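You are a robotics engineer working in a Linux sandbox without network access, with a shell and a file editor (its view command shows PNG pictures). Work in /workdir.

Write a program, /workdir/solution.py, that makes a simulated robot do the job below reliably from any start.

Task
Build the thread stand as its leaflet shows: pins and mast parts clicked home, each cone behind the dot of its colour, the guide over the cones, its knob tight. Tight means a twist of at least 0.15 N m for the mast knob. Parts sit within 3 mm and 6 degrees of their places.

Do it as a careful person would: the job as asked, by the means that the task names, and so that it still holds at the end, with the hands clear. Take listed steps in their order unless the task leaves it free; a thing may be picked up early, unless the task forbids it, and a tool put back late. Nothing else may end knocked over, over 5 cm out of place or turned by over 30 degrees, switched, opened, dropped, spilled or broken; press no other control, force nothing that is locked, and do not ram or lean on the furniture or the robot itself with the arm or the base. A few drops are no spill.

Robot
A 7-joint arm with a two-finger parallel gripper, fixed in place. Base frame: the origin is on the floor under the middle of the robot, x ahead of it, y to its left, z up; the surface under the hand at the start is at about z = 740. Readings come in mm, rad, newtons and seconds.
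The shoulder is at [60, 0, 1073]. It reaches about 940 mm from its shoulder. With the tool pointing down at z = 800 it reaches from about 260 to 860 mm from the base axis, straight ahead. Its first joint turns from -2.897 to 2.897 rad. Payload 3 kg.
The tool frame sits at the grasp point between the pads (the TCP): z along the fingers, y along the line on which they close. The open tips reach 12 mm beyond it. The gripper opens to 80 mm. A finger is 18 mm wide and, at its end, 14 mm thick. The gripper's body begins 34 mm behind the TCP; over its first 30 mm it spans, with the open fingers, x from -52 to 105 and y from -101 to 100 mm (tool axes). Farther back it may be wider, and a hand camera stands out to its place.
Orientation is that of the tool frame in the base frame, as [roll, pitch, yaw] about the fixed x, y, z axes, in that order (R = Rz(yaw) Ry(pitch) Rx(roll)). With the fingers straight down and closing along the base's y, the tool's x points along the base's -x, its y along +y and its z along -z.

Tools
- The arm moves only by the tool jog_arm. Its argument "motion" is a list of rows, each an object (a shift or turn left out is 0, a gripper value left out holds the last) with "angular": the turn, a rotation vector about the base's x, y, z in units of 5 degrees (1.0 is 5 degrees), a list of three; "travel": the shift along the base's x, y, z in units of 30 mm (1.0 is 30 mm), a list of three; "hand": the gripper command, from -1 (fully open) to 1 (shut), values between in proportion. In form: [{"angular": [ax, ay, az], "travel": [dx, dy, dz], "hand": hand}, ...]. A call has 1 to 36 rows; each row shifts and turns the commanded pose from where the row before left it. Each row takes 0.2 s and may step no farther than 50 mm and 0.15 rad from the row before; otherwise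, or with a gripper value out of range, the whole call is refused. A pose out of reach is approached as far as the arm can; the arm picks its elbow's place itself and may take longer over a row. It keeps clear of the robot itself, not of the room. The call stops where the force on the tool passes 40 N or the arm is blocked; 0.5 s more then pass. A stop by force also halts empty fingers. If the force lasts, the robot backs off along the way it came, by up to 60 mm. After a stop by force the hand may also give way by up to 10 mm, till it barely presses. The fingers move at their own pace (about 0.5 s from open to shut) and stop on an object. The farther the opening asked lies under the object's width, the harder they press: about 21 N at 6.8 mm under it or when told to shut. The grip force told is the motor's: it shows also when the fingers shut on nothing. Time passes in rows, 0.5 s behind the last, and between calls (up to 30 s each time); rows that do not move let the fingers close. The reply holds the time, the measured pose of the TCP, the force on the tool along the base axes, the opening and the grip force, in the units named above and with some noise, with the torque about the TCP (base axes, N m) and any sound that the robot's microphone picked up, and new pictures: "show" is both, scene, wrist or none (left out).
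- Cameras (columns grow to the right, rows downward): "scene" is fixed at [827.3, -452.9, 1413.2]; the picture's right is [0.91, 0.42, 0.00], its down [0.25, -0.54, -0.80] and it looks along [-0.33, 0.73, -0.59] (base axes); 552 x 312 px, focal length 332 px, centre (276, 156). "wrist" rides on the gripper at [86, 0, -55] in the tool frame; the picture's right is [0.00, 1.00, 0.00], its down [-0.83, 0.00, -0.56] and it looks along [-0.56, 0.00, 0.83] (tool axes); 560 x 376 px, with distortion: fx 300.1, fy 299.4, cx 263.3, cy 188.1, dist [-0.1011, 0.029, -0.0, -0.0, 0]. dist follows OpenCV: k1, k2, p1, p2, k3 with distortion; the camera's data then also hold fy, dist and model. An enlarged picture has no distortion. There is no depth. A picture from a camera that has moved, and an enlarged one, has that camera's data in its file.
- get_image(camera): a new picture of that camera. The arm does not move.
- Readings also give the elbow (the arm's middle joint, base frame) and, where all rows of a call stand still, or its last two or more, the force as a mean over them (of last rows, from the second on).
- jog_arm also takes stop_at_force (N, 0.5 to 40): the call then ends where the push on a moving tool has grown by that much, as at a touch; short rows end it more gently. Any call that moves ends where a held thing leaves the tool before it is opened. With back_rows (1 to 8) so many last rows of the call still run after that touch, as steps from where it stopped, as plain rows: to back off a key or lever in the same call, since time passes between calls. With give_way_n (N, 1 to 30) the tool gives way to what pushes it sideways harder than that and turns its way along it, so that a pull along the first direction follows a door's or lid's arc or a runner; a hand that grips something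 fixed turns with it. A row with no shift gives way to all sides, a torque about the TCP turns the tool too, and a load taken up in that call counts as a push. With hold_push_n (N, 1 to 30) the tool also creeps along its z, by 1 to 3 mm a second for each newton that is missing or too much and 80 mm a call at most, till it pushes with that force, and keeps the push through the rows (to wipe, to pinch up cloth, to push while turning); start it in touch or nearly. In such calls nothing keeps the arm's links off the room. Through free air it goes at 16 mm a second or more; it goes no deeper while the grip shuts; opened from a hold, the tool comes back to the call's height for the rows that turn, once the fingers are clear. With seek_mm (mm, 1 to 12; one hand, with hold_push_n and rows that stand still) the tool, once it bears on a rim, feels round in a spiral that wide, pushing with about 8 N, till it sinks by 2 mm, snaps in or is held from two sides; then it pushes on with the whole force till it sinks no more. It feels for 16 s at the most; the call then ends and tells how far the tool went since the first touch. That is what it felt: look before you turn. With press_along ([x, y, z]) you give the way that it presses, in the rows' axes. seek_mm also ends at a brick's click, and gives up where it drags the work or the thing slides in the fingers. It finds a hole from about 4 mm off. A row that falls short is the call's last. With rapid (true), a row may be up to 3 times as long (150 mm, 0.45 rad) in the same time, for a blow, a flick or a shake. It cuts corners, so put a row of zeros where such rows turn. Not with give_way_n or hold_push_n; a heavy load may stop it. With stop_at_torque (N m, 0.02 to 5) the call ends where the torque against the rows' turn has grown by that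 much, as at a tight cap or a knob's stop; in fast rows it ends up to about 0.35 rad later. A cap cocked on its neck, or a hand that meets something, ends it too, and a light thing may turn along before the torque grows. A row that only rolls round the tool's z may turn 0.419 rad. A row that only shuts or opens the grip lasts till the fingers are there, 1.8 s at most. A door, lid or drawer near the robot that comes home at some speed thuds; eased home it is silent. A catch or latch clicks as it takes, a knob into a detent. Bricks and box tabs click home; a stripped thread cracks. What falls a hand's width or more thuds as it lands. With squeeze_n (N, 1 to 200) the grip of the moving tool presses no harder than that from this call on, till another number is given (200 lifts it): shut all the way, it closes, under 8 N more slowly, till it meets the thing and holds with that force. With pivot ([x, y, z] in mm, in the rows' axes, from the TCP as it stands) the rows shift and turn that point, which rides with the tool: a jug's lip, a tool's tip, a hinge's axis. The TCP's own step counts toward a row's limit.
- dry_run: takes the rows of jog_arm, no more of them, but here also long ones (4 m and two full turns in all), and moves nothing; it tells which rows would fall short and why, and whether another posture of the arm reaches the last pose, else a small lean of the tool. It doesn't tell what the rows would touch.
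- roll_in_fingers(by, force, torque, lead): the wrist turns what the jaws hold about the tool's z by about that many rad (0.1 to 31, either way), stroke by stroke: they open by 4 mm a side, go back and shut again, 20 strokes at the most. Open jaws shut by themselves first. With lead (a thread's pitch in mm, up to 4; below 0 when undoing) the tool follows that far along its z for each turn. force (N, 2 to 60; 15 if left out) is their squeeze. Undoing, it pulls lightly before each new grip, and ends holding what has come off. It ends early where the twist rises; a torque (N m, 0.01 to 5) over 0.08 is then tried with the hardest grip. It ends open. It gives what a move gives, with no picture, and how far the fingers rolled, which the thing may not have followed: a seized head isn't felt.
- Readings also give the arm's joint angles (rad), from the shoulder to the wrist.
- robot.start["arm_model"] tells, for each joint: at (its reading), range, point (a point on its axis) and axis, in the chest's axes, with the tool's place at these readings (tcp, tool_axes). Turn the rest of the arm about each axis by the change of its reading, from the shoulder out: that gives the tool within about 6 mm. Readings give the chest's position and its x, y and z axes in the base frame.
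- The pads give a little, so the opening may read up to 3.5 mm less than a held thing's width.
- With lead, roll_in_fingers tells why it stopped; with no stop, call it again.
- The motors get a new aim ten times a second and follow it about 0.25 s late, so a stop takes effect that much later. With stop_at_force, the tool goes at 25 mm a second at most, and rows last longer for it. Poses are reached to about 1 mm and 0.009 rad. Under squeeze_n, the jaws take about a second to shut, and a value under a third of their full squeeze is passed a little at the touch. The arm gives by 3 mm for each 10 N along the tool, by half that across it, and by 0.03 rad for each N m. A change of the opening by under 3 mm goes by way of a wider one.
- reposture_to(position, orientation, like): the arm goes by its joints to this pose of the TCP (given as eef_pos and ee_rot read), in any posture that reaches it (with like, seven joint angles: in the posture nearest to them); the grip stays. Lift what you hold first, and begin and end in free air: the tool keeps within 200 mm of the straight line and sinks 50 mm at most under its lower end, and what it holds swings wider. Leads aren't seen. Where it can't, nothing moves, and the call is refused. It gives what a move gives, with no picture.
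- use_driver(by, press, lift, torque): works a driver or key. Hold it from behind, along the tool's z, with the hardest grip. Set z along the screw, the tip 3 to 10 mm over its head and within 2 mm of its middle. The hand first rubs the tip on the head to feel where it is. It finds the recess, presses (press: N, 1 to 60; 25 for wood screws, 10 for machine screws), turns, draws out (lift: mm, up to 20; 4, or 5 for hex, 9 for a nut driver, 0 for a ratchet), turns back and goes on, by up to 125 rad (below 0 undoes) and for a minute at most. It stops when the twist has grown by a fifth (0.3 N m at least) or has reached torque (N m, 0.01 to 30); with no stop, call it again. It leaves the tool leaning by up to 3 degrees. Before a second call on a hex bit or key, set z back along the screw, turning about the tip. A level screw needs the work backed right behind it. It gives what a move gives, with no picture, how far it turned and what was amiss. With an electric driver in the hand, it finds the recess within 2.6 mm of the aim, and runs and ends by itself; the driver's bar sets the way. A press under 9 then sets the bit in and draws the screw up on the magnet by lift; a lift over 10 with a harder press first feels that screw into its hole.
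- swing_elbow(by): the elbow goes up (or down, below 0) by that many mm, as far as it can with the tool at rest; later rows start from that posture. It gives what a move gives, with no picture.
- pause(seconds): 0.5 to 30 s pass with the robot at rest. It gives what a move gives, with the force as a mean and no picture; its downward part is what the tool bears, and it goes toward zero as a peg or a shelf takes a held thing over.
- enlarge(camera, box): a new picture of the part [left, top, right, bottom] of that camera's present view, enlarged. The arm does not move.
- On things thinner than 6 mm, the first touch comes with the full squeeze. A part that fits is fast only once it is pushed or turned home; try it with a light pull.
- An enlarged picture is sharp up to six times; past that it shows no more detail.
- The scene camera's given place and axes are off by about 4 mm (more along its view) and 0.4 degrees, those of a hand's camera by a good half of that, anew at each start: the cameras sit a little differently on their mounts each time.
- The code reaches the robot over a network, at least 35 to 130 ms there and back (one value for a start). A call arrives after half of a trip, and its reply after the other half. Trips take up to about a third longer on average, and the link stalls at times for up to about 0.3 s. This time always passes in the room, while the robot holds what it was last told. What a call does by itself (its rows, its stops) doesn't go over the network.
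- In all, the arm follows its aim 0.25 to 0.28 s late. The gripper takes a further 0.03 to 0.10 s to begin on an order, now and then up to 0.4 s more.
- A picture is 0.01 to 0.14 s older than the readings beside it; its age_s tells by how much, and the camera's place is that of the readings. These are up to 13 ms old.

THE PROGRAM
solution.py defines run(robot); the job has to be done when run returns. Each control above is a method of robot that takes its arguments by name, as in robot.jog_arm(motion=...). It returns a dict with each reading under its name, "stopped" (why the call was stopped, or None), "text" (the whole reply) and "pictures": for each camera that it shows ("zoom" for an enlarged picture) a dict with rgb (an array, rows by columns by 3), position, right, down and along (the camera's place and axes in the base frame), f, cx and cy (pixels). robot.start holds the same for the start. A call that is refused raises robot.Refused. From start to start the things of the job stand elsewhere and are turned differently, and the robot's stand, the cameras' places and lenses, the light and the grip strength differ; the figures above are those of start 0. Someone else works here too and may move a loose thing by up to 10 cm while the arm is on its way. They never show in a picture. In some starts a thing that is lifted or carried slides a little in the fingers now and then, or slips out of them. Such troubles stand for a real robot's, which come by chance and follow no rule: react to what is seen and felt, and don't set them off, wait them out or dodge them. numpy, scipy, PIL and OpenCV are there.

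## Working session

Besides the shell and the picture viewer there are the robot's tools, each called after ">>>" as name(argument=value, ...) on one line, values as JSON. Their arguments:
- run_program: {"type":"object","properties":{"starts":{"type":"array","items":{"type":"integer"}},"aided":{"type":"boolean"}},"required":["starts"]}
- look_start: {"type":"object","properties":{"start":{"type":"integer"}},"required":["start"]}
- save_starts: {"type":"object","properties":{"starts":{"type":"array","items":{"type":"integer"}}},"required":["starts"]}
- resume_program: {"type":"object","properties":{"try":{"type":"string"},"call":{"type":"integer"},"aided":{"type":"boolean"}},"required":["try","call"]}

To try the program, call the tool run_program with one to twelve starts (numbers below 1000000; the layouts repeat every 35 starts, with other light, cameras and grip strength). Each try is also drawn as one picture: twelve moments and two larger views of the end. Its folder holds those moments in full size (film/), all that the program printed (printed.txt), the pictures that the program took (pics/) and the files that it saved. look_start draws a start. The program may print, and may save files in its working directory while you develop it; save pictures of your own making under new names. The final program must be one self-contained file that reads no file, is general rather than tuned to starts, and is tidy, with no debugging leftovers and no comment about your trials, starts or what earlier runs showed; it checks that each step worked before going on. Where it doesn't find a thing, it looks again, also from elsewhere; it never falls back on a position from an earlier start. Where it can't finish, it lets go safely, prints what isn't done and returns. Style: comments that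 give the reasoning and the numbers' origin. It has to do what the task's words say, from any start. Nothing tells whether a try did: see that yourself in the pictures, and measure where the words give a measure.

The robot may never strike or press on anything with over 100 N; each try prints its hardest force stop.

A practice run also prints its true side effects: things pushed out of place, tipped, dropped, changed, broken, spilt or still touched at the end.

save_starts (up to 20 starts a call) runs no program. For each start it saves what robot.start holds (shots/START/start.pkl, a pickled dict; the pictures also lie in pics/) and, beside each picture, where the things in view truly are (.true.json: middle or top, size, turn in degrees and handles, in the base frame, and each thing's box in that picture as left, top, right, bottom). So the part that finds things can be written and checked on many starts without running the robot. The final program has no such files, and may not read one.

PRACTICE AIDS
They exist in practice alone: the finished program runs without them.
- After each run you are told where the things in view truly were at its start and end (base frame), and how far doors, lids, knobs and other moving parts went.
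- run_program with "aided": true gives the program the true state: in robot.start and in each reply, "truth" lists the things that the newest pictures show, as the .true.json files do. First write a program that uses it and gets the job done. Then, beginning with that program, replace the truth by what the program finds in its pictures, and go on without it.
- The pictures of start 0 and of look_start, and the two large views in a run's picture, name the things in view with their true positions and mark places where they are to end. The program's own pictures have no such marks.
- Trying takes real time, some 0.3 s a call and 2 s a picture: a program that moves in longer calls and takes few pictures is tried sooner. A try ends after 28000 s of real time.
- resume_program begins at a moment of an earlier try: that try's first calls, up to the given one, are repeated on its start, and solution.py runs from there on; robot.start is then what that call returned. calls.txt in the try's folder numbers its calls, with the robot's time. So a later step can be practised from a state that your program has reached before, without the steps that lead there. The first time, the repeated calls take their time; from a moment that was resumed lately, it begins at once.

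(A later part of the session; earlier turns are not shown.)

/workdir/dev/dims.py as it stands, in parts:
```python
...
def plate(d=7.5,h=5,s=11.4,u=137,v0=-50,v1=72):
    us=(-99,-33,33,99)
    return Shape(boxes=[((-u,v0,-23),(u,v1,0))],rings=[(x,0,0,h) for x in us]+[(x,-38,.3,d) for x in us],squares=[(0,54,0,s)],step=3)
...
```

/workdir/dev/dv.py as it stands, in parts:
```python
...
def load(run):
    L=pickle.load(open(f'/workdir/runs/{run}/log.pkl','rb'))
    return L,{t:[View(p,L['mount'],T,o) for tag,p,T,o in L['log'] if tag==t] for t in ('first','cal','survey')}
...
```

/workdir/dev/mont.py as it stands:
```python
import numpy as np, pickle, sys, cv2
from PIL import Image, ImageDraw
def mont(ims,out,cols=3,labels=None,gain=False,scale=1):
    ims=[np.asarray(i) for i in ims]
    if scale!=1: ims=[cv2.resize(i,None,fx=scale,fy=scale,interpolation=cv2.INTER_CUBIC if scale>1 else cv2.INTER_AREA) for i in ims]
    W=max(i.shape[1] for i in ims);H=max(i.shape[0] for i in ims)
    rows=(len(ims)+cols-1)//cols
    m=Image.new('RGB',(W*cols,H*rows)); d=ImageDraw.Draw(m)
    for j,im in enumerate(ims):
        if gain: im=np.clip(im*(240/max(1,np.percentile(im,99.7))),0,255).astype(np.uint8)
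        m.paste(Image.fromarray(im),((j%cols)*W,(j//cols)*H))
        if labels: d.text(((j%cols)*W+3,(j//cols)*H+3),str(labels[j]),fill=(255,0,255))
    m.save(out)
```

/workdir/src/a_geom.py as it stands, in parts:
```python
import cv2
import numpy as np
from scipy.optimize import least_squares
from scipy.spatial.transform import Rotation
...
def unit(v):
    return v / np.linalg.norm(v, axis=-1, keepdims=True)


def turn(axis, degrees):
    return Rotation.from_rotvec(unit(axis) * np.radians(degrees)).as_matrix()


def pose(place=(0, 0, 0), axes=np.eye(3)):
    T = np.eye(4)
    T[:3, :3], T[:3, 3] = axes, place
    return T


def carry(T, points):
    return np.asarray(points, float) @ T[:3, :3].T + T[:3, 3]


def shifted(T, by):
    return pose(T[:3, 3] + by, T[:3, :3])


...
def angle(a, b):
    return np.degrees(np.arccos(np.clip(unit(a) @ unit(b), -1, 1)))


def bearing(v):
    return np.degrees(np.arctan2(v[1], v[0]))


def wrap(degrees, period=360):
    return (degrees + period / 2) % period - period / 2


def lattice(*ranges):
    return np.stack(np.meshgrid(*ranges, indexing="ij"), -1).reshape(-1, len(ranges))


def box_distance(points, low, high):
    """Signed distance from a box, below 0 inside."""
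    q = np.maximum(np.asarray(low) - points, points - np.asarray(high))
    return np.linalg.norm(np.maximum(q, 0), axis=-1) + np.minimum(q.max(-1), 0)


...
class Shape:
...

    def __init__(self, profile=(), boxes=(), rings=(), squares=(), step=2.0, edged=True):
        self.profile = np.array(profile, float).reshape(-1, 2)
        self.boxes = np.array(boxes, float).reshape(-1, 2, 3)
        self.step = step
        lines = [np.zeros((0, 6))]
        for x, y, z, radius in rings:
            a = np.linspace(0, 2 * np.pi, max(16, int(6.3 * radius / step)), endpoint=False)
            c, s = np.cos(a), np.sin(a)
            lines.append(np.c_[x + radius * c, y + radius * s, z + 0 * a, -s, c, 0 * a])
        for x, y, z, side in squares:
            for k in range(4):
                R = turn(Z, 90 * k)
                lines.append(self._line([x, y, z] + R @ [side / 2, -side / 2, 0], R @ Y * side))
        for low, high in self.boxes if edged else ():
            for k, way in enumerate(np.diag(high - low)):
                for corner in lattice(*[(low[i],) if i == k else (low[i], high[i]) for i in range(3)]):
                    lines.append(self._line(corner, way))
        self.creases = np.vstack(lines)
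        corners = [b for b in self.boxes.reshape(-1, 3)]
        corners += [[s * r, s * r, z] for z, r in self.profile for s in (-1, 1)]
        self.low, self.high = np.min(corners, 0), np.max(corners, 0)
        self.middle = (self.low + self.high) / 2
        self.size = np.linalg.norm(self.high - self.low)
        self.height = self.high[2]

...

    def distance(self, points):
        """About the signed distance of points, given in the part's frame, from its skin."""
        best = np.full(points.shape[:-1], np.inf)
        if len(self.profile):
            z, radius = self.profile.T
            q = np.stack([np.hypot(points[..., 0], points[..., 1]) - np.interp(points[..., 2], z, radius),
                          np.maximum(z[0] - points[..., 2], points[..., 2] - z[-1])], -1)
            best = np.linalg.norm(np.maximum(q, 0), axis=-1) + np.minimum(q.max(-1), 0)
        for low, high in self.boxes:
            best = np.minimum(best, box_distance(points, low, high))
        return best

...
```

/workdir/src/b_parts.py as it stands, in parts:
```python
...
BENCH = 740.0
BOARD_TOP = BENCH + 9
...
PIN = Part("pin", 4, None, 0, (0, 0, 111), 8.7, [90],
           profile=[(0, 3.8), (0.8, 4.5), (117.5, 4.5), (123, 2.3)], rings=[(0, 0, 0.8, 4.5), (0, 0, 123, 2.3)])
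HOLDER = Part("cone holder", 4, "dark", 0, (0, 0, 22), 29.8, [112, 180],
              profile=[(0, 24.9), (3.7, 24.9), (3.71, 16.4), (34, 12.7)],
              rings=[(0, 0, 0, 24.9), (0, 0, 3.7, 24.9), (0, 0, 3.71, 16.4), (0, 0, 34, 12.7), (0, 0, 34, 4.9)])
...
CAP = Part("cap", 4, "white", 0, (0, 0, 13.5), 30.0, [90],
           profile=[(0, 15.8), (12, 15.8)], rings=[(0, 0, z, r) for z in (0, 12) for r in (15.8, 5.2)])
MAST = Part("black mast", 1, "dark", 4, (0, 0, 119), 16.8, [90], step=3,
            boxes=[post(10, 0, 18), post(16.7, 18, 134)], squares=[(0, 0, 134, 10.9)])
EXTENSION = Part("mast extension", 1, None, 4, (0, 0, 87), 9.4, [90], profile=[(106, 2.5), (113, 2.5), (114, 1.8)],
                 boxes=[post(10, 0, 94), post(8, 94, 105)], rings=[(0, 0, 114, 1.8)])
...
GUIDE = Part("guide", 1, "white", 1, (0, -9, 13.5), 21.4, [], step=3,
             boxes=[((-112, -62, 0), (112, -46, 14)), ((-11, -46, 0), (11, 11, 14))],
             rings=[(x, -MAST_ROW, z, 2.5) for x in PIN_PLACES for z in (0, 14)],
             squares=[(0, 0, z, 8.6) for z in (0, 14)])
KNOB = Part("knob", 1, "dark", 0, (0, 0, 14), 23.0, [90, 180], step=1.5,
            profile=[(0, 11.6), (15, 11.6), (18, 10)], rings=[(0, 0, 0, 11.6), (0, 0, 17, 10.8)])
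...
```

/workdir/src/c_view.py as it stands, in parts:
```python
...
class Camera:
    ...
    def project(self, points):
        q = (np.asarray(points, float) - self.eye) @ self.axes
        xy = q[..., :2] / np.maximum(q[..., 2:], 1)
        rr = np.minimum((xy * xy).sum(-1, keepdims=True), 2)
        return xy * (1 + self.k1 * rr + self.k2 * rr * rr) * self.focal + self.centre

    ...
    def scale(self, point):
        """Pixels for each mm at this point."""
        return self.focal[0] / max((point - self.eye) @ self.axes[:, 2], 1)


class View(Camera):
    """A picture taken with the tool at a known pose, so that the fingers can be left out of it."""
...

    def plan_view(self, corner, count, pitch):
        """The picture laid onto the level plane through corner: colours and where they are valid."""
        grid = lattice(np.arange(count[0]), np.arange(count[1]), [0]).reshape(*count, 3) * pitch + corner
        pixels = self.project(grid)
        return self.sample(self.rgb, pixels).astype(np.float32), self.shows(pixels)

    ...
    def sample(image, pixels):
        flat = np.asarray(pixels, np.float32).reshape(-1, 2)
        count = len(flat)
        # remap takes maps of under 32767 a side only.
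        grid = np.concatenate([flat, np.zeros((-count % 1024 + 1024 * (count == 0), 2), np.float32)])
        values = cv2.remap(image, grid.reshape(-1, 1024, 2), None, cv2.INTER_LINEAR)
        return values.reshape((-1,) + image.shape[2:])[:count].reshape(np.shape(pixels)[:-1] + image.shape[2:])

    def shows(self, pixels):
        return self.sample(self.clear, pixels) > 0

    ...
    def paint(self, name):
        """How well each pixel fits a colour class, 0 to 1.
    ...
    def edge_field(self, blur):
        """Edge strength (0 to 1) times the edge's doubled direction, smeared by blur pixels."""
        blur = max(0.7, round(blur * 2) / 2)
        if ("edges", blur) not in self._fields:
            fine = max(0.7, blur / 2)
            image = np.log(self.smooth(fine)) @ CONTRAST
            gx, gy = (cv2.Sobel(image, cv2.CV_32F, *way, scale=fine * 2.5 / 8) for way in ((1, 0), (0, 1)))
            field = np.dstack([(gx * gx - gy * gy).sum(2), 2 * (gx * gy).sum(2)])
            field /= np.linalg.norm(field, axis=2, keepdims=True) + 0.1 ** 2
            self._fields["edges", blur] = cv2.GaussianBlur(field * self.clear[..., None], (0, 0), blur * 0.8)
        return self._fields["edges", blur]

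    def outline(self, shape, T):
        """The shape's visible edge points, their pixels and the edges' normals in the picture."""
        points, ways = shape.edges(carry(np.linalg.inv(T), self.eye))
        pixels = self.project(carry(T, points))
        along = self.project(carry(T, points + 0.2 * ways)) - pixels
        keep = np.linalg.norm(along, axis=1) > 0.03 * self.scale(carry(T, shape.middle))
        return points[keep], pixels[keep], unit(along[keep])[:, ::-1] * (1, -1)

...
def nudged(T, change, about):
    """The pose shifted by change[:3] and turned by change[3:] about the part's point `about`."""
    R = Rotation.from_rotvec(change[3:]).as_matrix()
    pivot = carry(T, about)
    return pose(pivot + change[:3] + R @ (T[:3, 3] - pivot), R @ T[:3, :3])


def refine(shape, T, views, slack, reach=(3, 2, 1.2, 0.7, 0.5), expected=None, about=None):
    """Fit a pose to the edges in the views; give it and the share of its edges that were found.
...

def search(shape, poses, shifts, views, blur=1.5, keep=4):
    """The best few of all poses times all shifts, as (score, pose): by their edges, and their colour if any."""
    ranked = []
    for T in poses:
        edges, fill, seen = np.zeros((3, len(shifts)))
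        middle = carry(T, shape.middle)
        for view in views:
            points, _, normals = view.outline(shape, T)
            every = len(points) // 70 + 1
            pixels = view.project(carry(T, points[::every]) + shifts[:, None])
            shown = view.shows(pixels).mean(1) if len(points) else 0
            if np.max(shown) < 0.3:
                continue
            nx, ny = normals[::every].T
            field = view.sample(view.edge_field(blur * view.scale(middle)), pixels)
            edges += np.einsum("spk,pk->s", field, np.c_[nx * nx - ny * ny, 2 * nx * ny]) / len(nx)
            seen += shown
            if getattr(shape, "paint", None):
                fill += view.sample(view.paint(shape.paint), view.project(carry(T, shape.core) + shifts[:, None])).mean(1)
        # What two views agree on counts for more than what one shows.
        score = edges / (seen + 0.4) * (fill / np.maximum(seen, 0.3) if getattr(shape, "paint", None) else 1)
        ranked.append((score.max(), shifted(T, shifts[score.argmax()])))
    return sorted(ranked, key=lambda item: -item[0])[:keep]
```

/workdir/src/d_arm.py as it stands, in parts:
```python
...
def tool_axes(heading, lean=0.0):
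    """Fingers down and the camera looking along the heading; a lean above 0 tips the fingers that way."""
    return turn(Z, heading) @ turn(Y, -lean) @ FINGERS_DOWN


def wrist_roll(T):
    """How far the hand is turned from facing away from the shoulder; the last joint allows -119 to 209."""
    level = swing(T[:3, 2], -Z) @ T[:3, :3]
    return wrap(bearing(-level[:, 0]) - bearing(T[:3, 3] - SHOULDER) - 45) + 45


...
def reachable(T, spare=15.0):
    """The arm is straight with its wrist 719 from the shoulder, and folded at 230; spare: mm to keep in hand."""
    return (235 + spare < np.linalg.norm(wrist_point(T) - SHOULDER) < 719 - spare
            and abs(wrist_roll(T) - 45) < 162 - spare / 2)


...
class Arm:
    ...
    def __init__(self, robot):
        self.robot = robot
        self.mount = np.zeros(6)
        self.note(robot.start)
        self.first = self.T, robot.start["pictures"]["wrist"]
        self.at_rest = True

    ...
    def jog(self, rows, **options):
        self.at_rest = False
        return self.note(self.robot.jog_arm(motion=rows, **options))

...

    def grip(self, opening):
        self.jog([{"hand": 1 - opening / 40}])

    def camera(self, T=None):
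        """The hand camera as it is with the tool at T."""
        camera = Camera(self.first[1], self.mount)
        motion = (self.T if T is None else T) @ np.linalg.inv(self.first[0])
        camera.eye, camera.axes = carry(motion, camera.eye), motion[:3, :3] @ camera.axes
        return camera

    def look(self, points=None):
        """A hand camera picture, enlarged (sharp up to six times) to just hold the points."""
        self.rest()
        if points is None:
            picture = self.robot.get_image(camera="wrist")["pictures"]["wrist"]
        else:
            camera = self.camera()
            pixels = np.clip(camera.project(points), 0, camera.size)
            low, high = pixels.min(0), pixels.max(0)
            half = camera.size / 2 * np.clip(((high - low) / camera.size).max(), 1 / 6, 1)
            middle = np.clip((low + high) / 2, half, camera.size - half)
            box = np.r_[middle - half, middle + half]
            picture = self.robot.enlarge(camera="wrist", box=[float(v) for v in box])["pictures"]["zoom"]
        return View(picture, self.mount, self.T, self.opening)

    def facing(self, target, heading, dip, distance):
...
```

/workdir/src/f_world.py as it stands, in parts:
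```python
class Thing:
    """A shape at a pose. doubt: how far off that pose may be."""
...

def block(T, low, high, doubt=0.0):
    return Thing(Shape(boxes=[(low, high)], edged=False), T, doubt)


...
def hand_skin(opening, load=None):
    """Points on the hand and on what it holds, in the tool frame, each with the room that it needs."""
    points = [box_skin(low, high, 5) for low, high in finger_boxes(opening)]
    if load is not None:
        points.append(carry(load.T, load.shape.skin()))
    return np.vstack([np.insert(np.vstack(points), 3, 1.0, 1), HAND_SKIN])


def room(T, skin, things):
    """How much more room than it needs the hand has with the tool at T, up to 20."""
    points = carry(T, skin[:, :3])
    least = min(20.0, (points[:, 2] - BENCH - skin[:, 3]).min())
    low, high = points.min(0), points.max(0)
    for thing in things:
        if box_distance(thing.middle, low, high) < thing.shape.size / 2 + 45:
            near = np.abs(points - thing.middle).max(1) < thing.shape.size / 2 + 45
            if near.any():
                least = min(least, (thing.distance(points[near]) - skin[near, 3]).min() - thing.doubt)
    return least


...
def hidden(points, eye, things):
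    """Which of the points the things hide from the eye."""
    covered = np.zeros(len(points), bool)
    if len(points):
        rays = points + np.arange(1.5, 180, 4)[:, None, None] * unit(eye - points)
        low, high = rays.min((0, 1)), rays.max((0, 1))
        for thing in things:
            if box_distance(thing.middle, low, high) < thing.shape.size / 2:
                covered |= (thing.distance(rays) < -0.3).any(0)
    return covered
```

```bash
cd /workdir; sed -i 's/^if os.path.exists("\/workdir\/pics\/a.png"): os.remove.*/os.system("rm -f \/workdir\/pics\/a.png")/' dev/dv.py
python3 - <<'E'
s=open('src/c_view.py').read()
a=s.index("def search(")
s=s[:a]+'''def search(shape, poses, shifts, views, blur=1.5, keep=4):
    """The best few of all poses times all shifts, as (score, pose): by their edges, and their colour if any."""
    ranked = []
    for T in poses:
        fill = 1.0
        if shape.paint:
            cores = [view.project(carry(T, shape.core) + shifts[:, None]) for view in views]
            fill = (sum(view.sample(view.paint(shape.paint), core).mean(1) for view, core in zip(views, cores))
                    / np.maximum(sum(view.shows(core).mean(1) for view, core in zip(views, cores)), 0.3))
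            if fill.max() < 0.4:
                continue
        edges, seen = np.zeros((2, len(shifts)))
        for view in views:
            points, _, normals = view.outline(shape, T)
            if len(points):
                every = len(points) // 70 + 1
                pixels = view.project(carry(T, points[::every]) + shifts[:, None])
                nx, ny = normals[::every].T
                field = view.sample(view.edge_field(blur * view.scale(carry(T, shape.middle))), pixels)
                edges += np.einsum("spk,pk->s", field, np.c_[nx * nx - ny * ny, 2 * nx * ny]) / len(nx)
                seen += view.shows(pixels).mean(1)
        # What two views agree on counts for more than what one shows.
        score = fill * edges / (seen + 0.4)
        ranked.append((score.max(), shifted(T, shifts[score.argmax()])))
    return sorted(ranked, key=lambda item: -item[0])[:keep]


'''
s=s.replace('''    def plan_view(''','''    def within(self, frame):
        """The same picture, with its camera given in another frame and nothing in the way."""
        view = copy.copy(self)
        view.eye, view.axes = (self.eye - frame[:3, 3]) @ frame[:3, :3], frame[:3, :3].T @ self.axes
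        view.screen = []
        return view

    def plan_view(''')
s=s.replace('''        blur = max(0.7, round(blur * 2) / 2)
''','''        blur = float(np.clip(round(blur * 2) / 2, 0.7, 12))
''')
open('src/c_view.py','w').write(s)
s=open('src/a_geom.py').read()
s=s.replace("import cv2\n","import copy\n\nimport cv2\n").replace("import least_squares","import least_squares, linear_sum_assignment")
s=s.replace('''    def __init__(self, profile=()''','''    paint = None

    def __init__(self, profile=()''')
open('src/a_geom.py','w').write(s)
s=open('src/d_arm.py').read()
s=s.replace('''        self.mount = np.zeros(6)
''','''        self.mount, self.white = np.zeros(6), None
''')
s=s.replace('''        return View(picture, self.mount, self.T, self.opening)
''','''        view = View(picture, self.mount, self.T, self.opening)
        view.white, view.screen = self.white, list(screen)
        return view
''').replace("def look(self, points=None):","def look(self, points=None, screen=()):")
s=s.replace('''    def grip(self, opening):
        self.jog([{"hand": 1 - opening / 40}])
''','''    def grip(self, opening):
        self.jog([{"hand": 1 - opening / 40}])

    def press(self, force, rows=10, **options):
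        """Creep straight down until the tool pushes with that force; tell whether something snapped."""
        reply = self.jog([{}] * rows, hold_push_n=force, press_along=[0, 0, -1], **options)
        return "snap" in reply["text"]
''')
open('src/d_arm.py','w').write(s)
s=open('src/f_world.py').read()
s=s.replace('''    least = min(20.0, (points[:, 2] - BENCH - skin[:, 3]).min())
''','''    least = 20.0
''')
s=s.replace('''def block(T''','''def block(T''')
s=s.replace('''        if box_distance(thing.middle, low, high) < thing.shape.size / 2 + 45:
            near = np.abs(points - thing.middle).max(1) < thing.shape.size / 2 + 45
            if near.any():
                least = min(least, (thing.distance(points[near]) - skin[near, 3]).min() - thing.doubt)
''','''        if thing.meets(low - 40, high + 40):
            least = min(least, (thing.distance(points) - skin[:, 3]).min() - thing.doubt)
''')
s=s.replace("            if box_distance(thing.middle, low, high) < thing.shape.size / 2:\n","            if thing.meets(low, high):\n")
s=s.replace('''    def distance(self, points):''','''    def meets(self, low, high):
        """Whether its bounding box reaches into that one."""
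        half = np.abs(self.T[:3, :3]) @ (self.shape.high - self.shape.low) / 2
        return bool((self.middle + half > low).all() and (self.middle - half < high).all())

    def distance(self, points):''')
s+="\n\n"
open('src/f_world.py','w').write(s)
E
cat > src/g_find.py <<'E'
def ground(points, floors):
    """The height of what lies under the points: bench, board or plate."""
    height = np.full(points.shape[:-1], BENCH)
    for floor in floors:
        local = carry(np.linalg.inv(floor.T), points)[..., :2]
        height[box_distance(local, floor.shape.low[:2], floor.shape.high[:2]) < 0] = floor.T[2, 3]
    return height


def rests(part, axes, toppled):
    """The ways in which a part may rest, as poses with its lowest point at 0 and its middle over the origin."""
    if toppled:
        ways = [turn(Z, yaw) @ turn(X, tilt) for tilt in part.lies for yaw in range(0, 360, 10 if tilt < 180 else 360)]
    elif part is GUIDE:
        ways = [turn(Z, yaw) for yaw in range(0, 360, 5)]
    elif part in (CAP, HOLDER, KNOB):
        # Small parts may lie half on the board's edge, the more aslant the smaller they are.
        ways = [np.eye(3)] + [turn(axis, side * 380 / part.high[0]) for axis in (X, Y) for side in (-1, 1)]
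    else:
        ways = [turn(Z, yaw) for yaw in range(0, 90, 30 if part.sides else 90)]
    skin = part.skin()
    return [pose(-R @ part.middle * (1, 1, 0) - Z * (skin @ R[2]).min(), R) for R in axes @ np.reshape(ways, (-1, 3, 3))]


def coloured(part, T, views):
    """The share of the part's body that has its colour, over the views that show it."""
    core = carry(T, part.core)
    shares = []
    for view in views:
        pixels = view.project(core)
        pixels = pixels[view.shows(pixels) & ~hidden(core, view.eye, view.screen)]
        shares.append(view.sample(view.paint(part.paint), pixels) if part.paint else np.ones(len(pixels)))
    shares = np.concatenate(shares)
    return shares.mean() if len(shares) > 8 else 0.0


def convincing(part, T, quality, views):
    """Real parts show over half of their edges, chance likenesses under a third."""
    return quality > 0.42 and coloured(part, T, views) > 0.5


def discover(part, views, spots, floors, known, count, toppled=False):
    """Up to count parts of a kind that the views show around the spots (30 mm apart) and that aren't known yet."""
    ways = rests(part, floors[-1].T[:3, :3], toppled)
    cell = lattice(*[np.arange(-15, 16, 3.0)] * 2, [0])
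    found = []
    for spot in spots if ways and count > 0 else ():
        places = spot + cell
        places[:, 2] = np.mean([ground(places + way, floors) for way in lattice((-5, 5), (-5, 5), [0])], 0)
        middles = places + carry(ways[0], part.middle)
        near = [view for view in views if view.shows(view.project(middles)).mean() > 0.5]
        if part.paint and not any(view.sample(view.paint(part.paint), view.project(middles)).max() > 0.6
                                  for view in near):
            continue
        near = [view for view in near if not hidden(middles[::10], view.eye, known).all()]
        # The plate is as white as the guide, and too small to hold it unseen.
        if near and not (part is GUIDE and places[:, 2].max() > BOARD_TOP + 5):
            middle = places[len(places) // 2]
            found += search(part, [shifted(T, middle) for T in ways], places - middle, near, keep=1)
    things = []
    for _, T in sorted(found, key=lambda item: -item[0])[:6 * count + 12]:
        if len(things) < count and not any((thing.distance(carry(T, part.core)) < 0).mean() > 0.25
                                           for thing in known + things):
            for view in views:
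                view.screen = known + things
            T, quality = refine(part, T, views, (4, 4, 2, 10, 10, 10), reach=(3, 2, 1.5, 1))
            if convincing(part, T, quality, views):
                things.append(Thing(part, T, 2.0))
    return things


def locate(thing, views, span=6.0):
    """A resting part's exact pose from close views, or None if it isn't about where it was."""
    part, T = thing.shape, thing.T
    poses, slack = [T], (4, 4, 2, 10, 10, 10)
    if part in (PIN, MAST, EXTENSION) and angle(T[:3, 2], Z) < 10:
        # Their racks hold them upright and at one height, which settles their range.
        slack = (4, 4, 1, 1, 1, 10)
    if part in (CAP, HOLDER, KNOB):
        poses += [nudged(T, np.r_[0, 0, 0, 0.2 * side * axis], part.middle) for axis in (X, Y) for side in (-1, 1)]
    steps = np.arange(-span, span + 0.1, 1.0)
    fits = [refine(part, guess, views, slack, reach=(2, 1.5, 1, 0.7, 0.5), expected=T)
            for _, guess in search(part, poses, lattice(steps, steps, [0]), views, blur=0.8, keep=2)]
    T, quality = max(fits, key=lambda fit: fit[1], default=(T, 0))
    return T if convincing(part, T, quality, views) else None


def held(load, tool, views):
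    """Where a part now sits in the fingers, in the tool frame, or None if it doesn't show there.

    The flat pads centre it and keep its axis in their plane; it can slide and swing in that plane.
    """
    part = load.shape
    axis = unit(load.T[:3, 2] * (1, 0, 1))
    frame = pose(carry(load.T, part.grip) * (1, 0, 1), np.c_[np.cross(Y, axis), Y, axis])
    spin = bearing(frame[:3, :3].T @ load.T[:3, 0])
    R = turn(Z, spin - wrap(spin, 90))
    expected = pose(-R @ part.grip, R)
    views = [view.within(tool @ frame) for view in views]
    best = refine(part, expected, views, (0.7, 0.5, 2, 0.7, 1, 1), reach=(2, 1.5, 1, 0.7, 0.5), about=part.grip)
    swings = [nudged(expected, np.radians([0, 0, 0, 0, by, 0]), part.grip) for by in range(-48, 49, 3)]
    for _, T in search(part, swings, lattice(np.arange(-4, 4.1), [0], np.arange(-16, 6.1)), views, blur=0.8, keep=2):
        fit = refine(part, T, views, (1.5, 0.5, 2, 0.7, 3, 1), reach=(1.5, 1, 0.7, 0.5), about=part.grip)
        # Along the camera's view a picture tells little, so a slide has to fit clearly better.
        if fit[1] > best[1] + 0.08:
            best = fit
    return frame @ best[0] if best[1] > 0.3 else None


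E
cat > src/h_plan.py <<'E'
class Seat:
    """Where a part belongs.

    on: the thing that takes it; offset: its final place in that thing's frame; depth: how far above that
    it first meets the thing; push: the force that seats it; fall: how far it may slide by itself, down a pin.
    """

    def __init__(self, on, offset, depth, push=0.0, fall=0.0, axes=np.eye(3)):
        self.on, self.offset, self.depth, self.push, self.fall = on, pose(offset, axes), depth, push, fall

    @property
    def T(self):
        return self.on.T @ self.offset


def spins(part):
    return range(0, 360, 360 // part.sides if part.sides else 15)


def grasps(thing, floors):
    """Tool poses that take a part, each as (cost, pose, spin and pitch on the part); upright and deep is cheap."""
    part = thing.shape
    tips = lattice((-9, 0, 9), (part.width / 2 + np.array([0, 10, 21])) * [[1], [-1]] @ np.eye(3), [12]) \
        if False else lattice((-9, 0, 9), np.outer((1, -1), part.width / 2 + np.array([0, 10, 21])).ravel(), [12])
    line = carry(thing.T, lattice([part.grip[0]], [part.grip[1]], np.arange(0.5, part.height)))
    for spin in (90, 270) if part is GUIDE else spins(part):
        for pitch in range(-60, 61, 5):
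            R = thing.T[:3, :3] @ tool_axes(spin, pitch)
            tilt, sideways = angle(R[:, 2], -Z), abs(90 - angle(R[:, 1], Z))
            if tilt > 62 or sideways > 25:
                continue
            # The hand pitches about the lower half of its pads, and rises till its tips clear the ground.
            T = pose(carry(thing.T, part.grip - 6 * Z) - 6 * R[:, 2], R)
            around_tips = carry(T, tips)[:, None] + lattice((-2, 2), (-2, 2), [0])
            T = shifted(T, Z * max(0.0, (ground(around_tips, floors) + 1.5 - around_tips[..., 2]).max()))
            on_pad = carry(np.linalg.inv(T), line)
            contact = ((np.abs(on_pad[:, 0]) < 9) & (np.abs(on_pad[:, 2] - 1.5) < 10.5)).sum()
            if contact >= 5 and reachable(T):
                yield 0.6 * abs(pitch) + 0.5 * tilt + sideways + 4 * max(0, 10 - contact), T, spin, pitch


def plan_release(load, seat, things, roll):
    """The best (cost, tool pose) at which to let go of the load at its seat, or None."""
    part = load.shape
    skin = hand_skin(part.width + 10)
    options = []
    for spin in spins(part):
        T = seat.T @ pose(axes=turn(Z, spin)) @ np.linalg.inv(load.T)
        if reachable(T) and reachable(shifted(T, Z * (seat.depth + 40))):
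            # Room to roll either way is worth more than a short way; the knob needs it for its strokes.
            options.append((0.02 * abs(wrist_roll(T) - roll) + 0.2 * max(0, abs(wrist_roll(T) - 45) - 110), T))
    best = None
    for cost, T in sorted(options, key=lambda option: option[0]):
        if best and cost >= best[0]:
            break
        for fall in np.arange(0, seat.fall + 1, 3.0):
            spare = room(shifted(T, Z * fall), skin, things)
            if spare >= 0:
                if all(room(shifted(T, Z * up), skin, things) >= 0 for up in np.arange(fall + 15, seat.depth + 40, 15)):
                    total = cost + 0.3 * fall + (0 if seat.fall > 5 else max(0, 4 - spare))
                    if not best or total < best[0]:
                        best = total, shifted(T, Z * fall)
                break
    return best


APPROACH = 55.0   # the hand's last look is from this far back along its fingers


def backed(T, by=APPROACH):
    return shifted(T, -by * T[:3, 2])


def plan_grasp(thing, seat, floors, others, roll, avoid=()):
    """The best (tool pose, opening) to take a part so that it can then be put on its seat, or None.

    avoid: tool poses that have failed.
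    """
    part = thing.shape
    exact = [Thing(part, thing.T)] + floors
    releases, best = {}, None
    options = [(cost + 0.03 * abs(wrist_roll(T) - roll) + 30 * any(np.abs(T - bad)[:3, :3].max() < 0.3 for bad in avoid),
                T, spin, pitch) for cost, T, spin, pitch in grasps(thing, floors)]
    for cost, T, spin, pitch in sorted(options, key=lambda option: option[0]):
        if best and cost >= best[0]:
            break
        if part is KNOB and seat.push and pitch or not reachable(backed(T)) or not reachable(shifted(T, 40 * Z)):
            continue
        for gap, penalty in ((14, 0), (8, 8)):
            skin = hand_skin(part.width + gap)
            way = [backed(T, by) for by in (0, 15, 35, APPROACH)] + [shifted(T, Z * up) for up in (20, 40)]
            if room(T, skin, exact) < 0 or room(T, skin, others) < 0:
                continue
            spare = min(room(pose_, skin, others) for pose_ in way)
            key = (spin if part is GUIDE else 0, pitch)
            if spare >= 0 and key not in releases:
                releases[key] = plan_release(Thing(part, np.linalg.inv(T) @ thing.T), seat, floors + others, roll)
            if spare >= 0 and releases[key]:
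                total = cost + penalty + 2.5 * max(0, 8 - spare) + releases[key][0]
                if not best or total < best[0]:
                    best = total, T, part.width + gap
    return best and best[1:]


E
python3 - <<'E'
s=open('/workdir/src/h_plan.py').read()
a=s.index("    tips = lattice"); b=s.index("    line = carry")
s=s[:a]+"    tips = lattice((-9, 0, 9), np.outer((1, -1), part.width / 2 + np.array([0, 10, 21])).ravel(), [12])\n"+s[b:]
s=s.replace("min(room(pose_, skin, others) for pose_ in way)","min(room(U, skin, others) for U in way)")
open('/workdir/src/h_plan.py','w').write(s)
E
```

```text
(no output)
```

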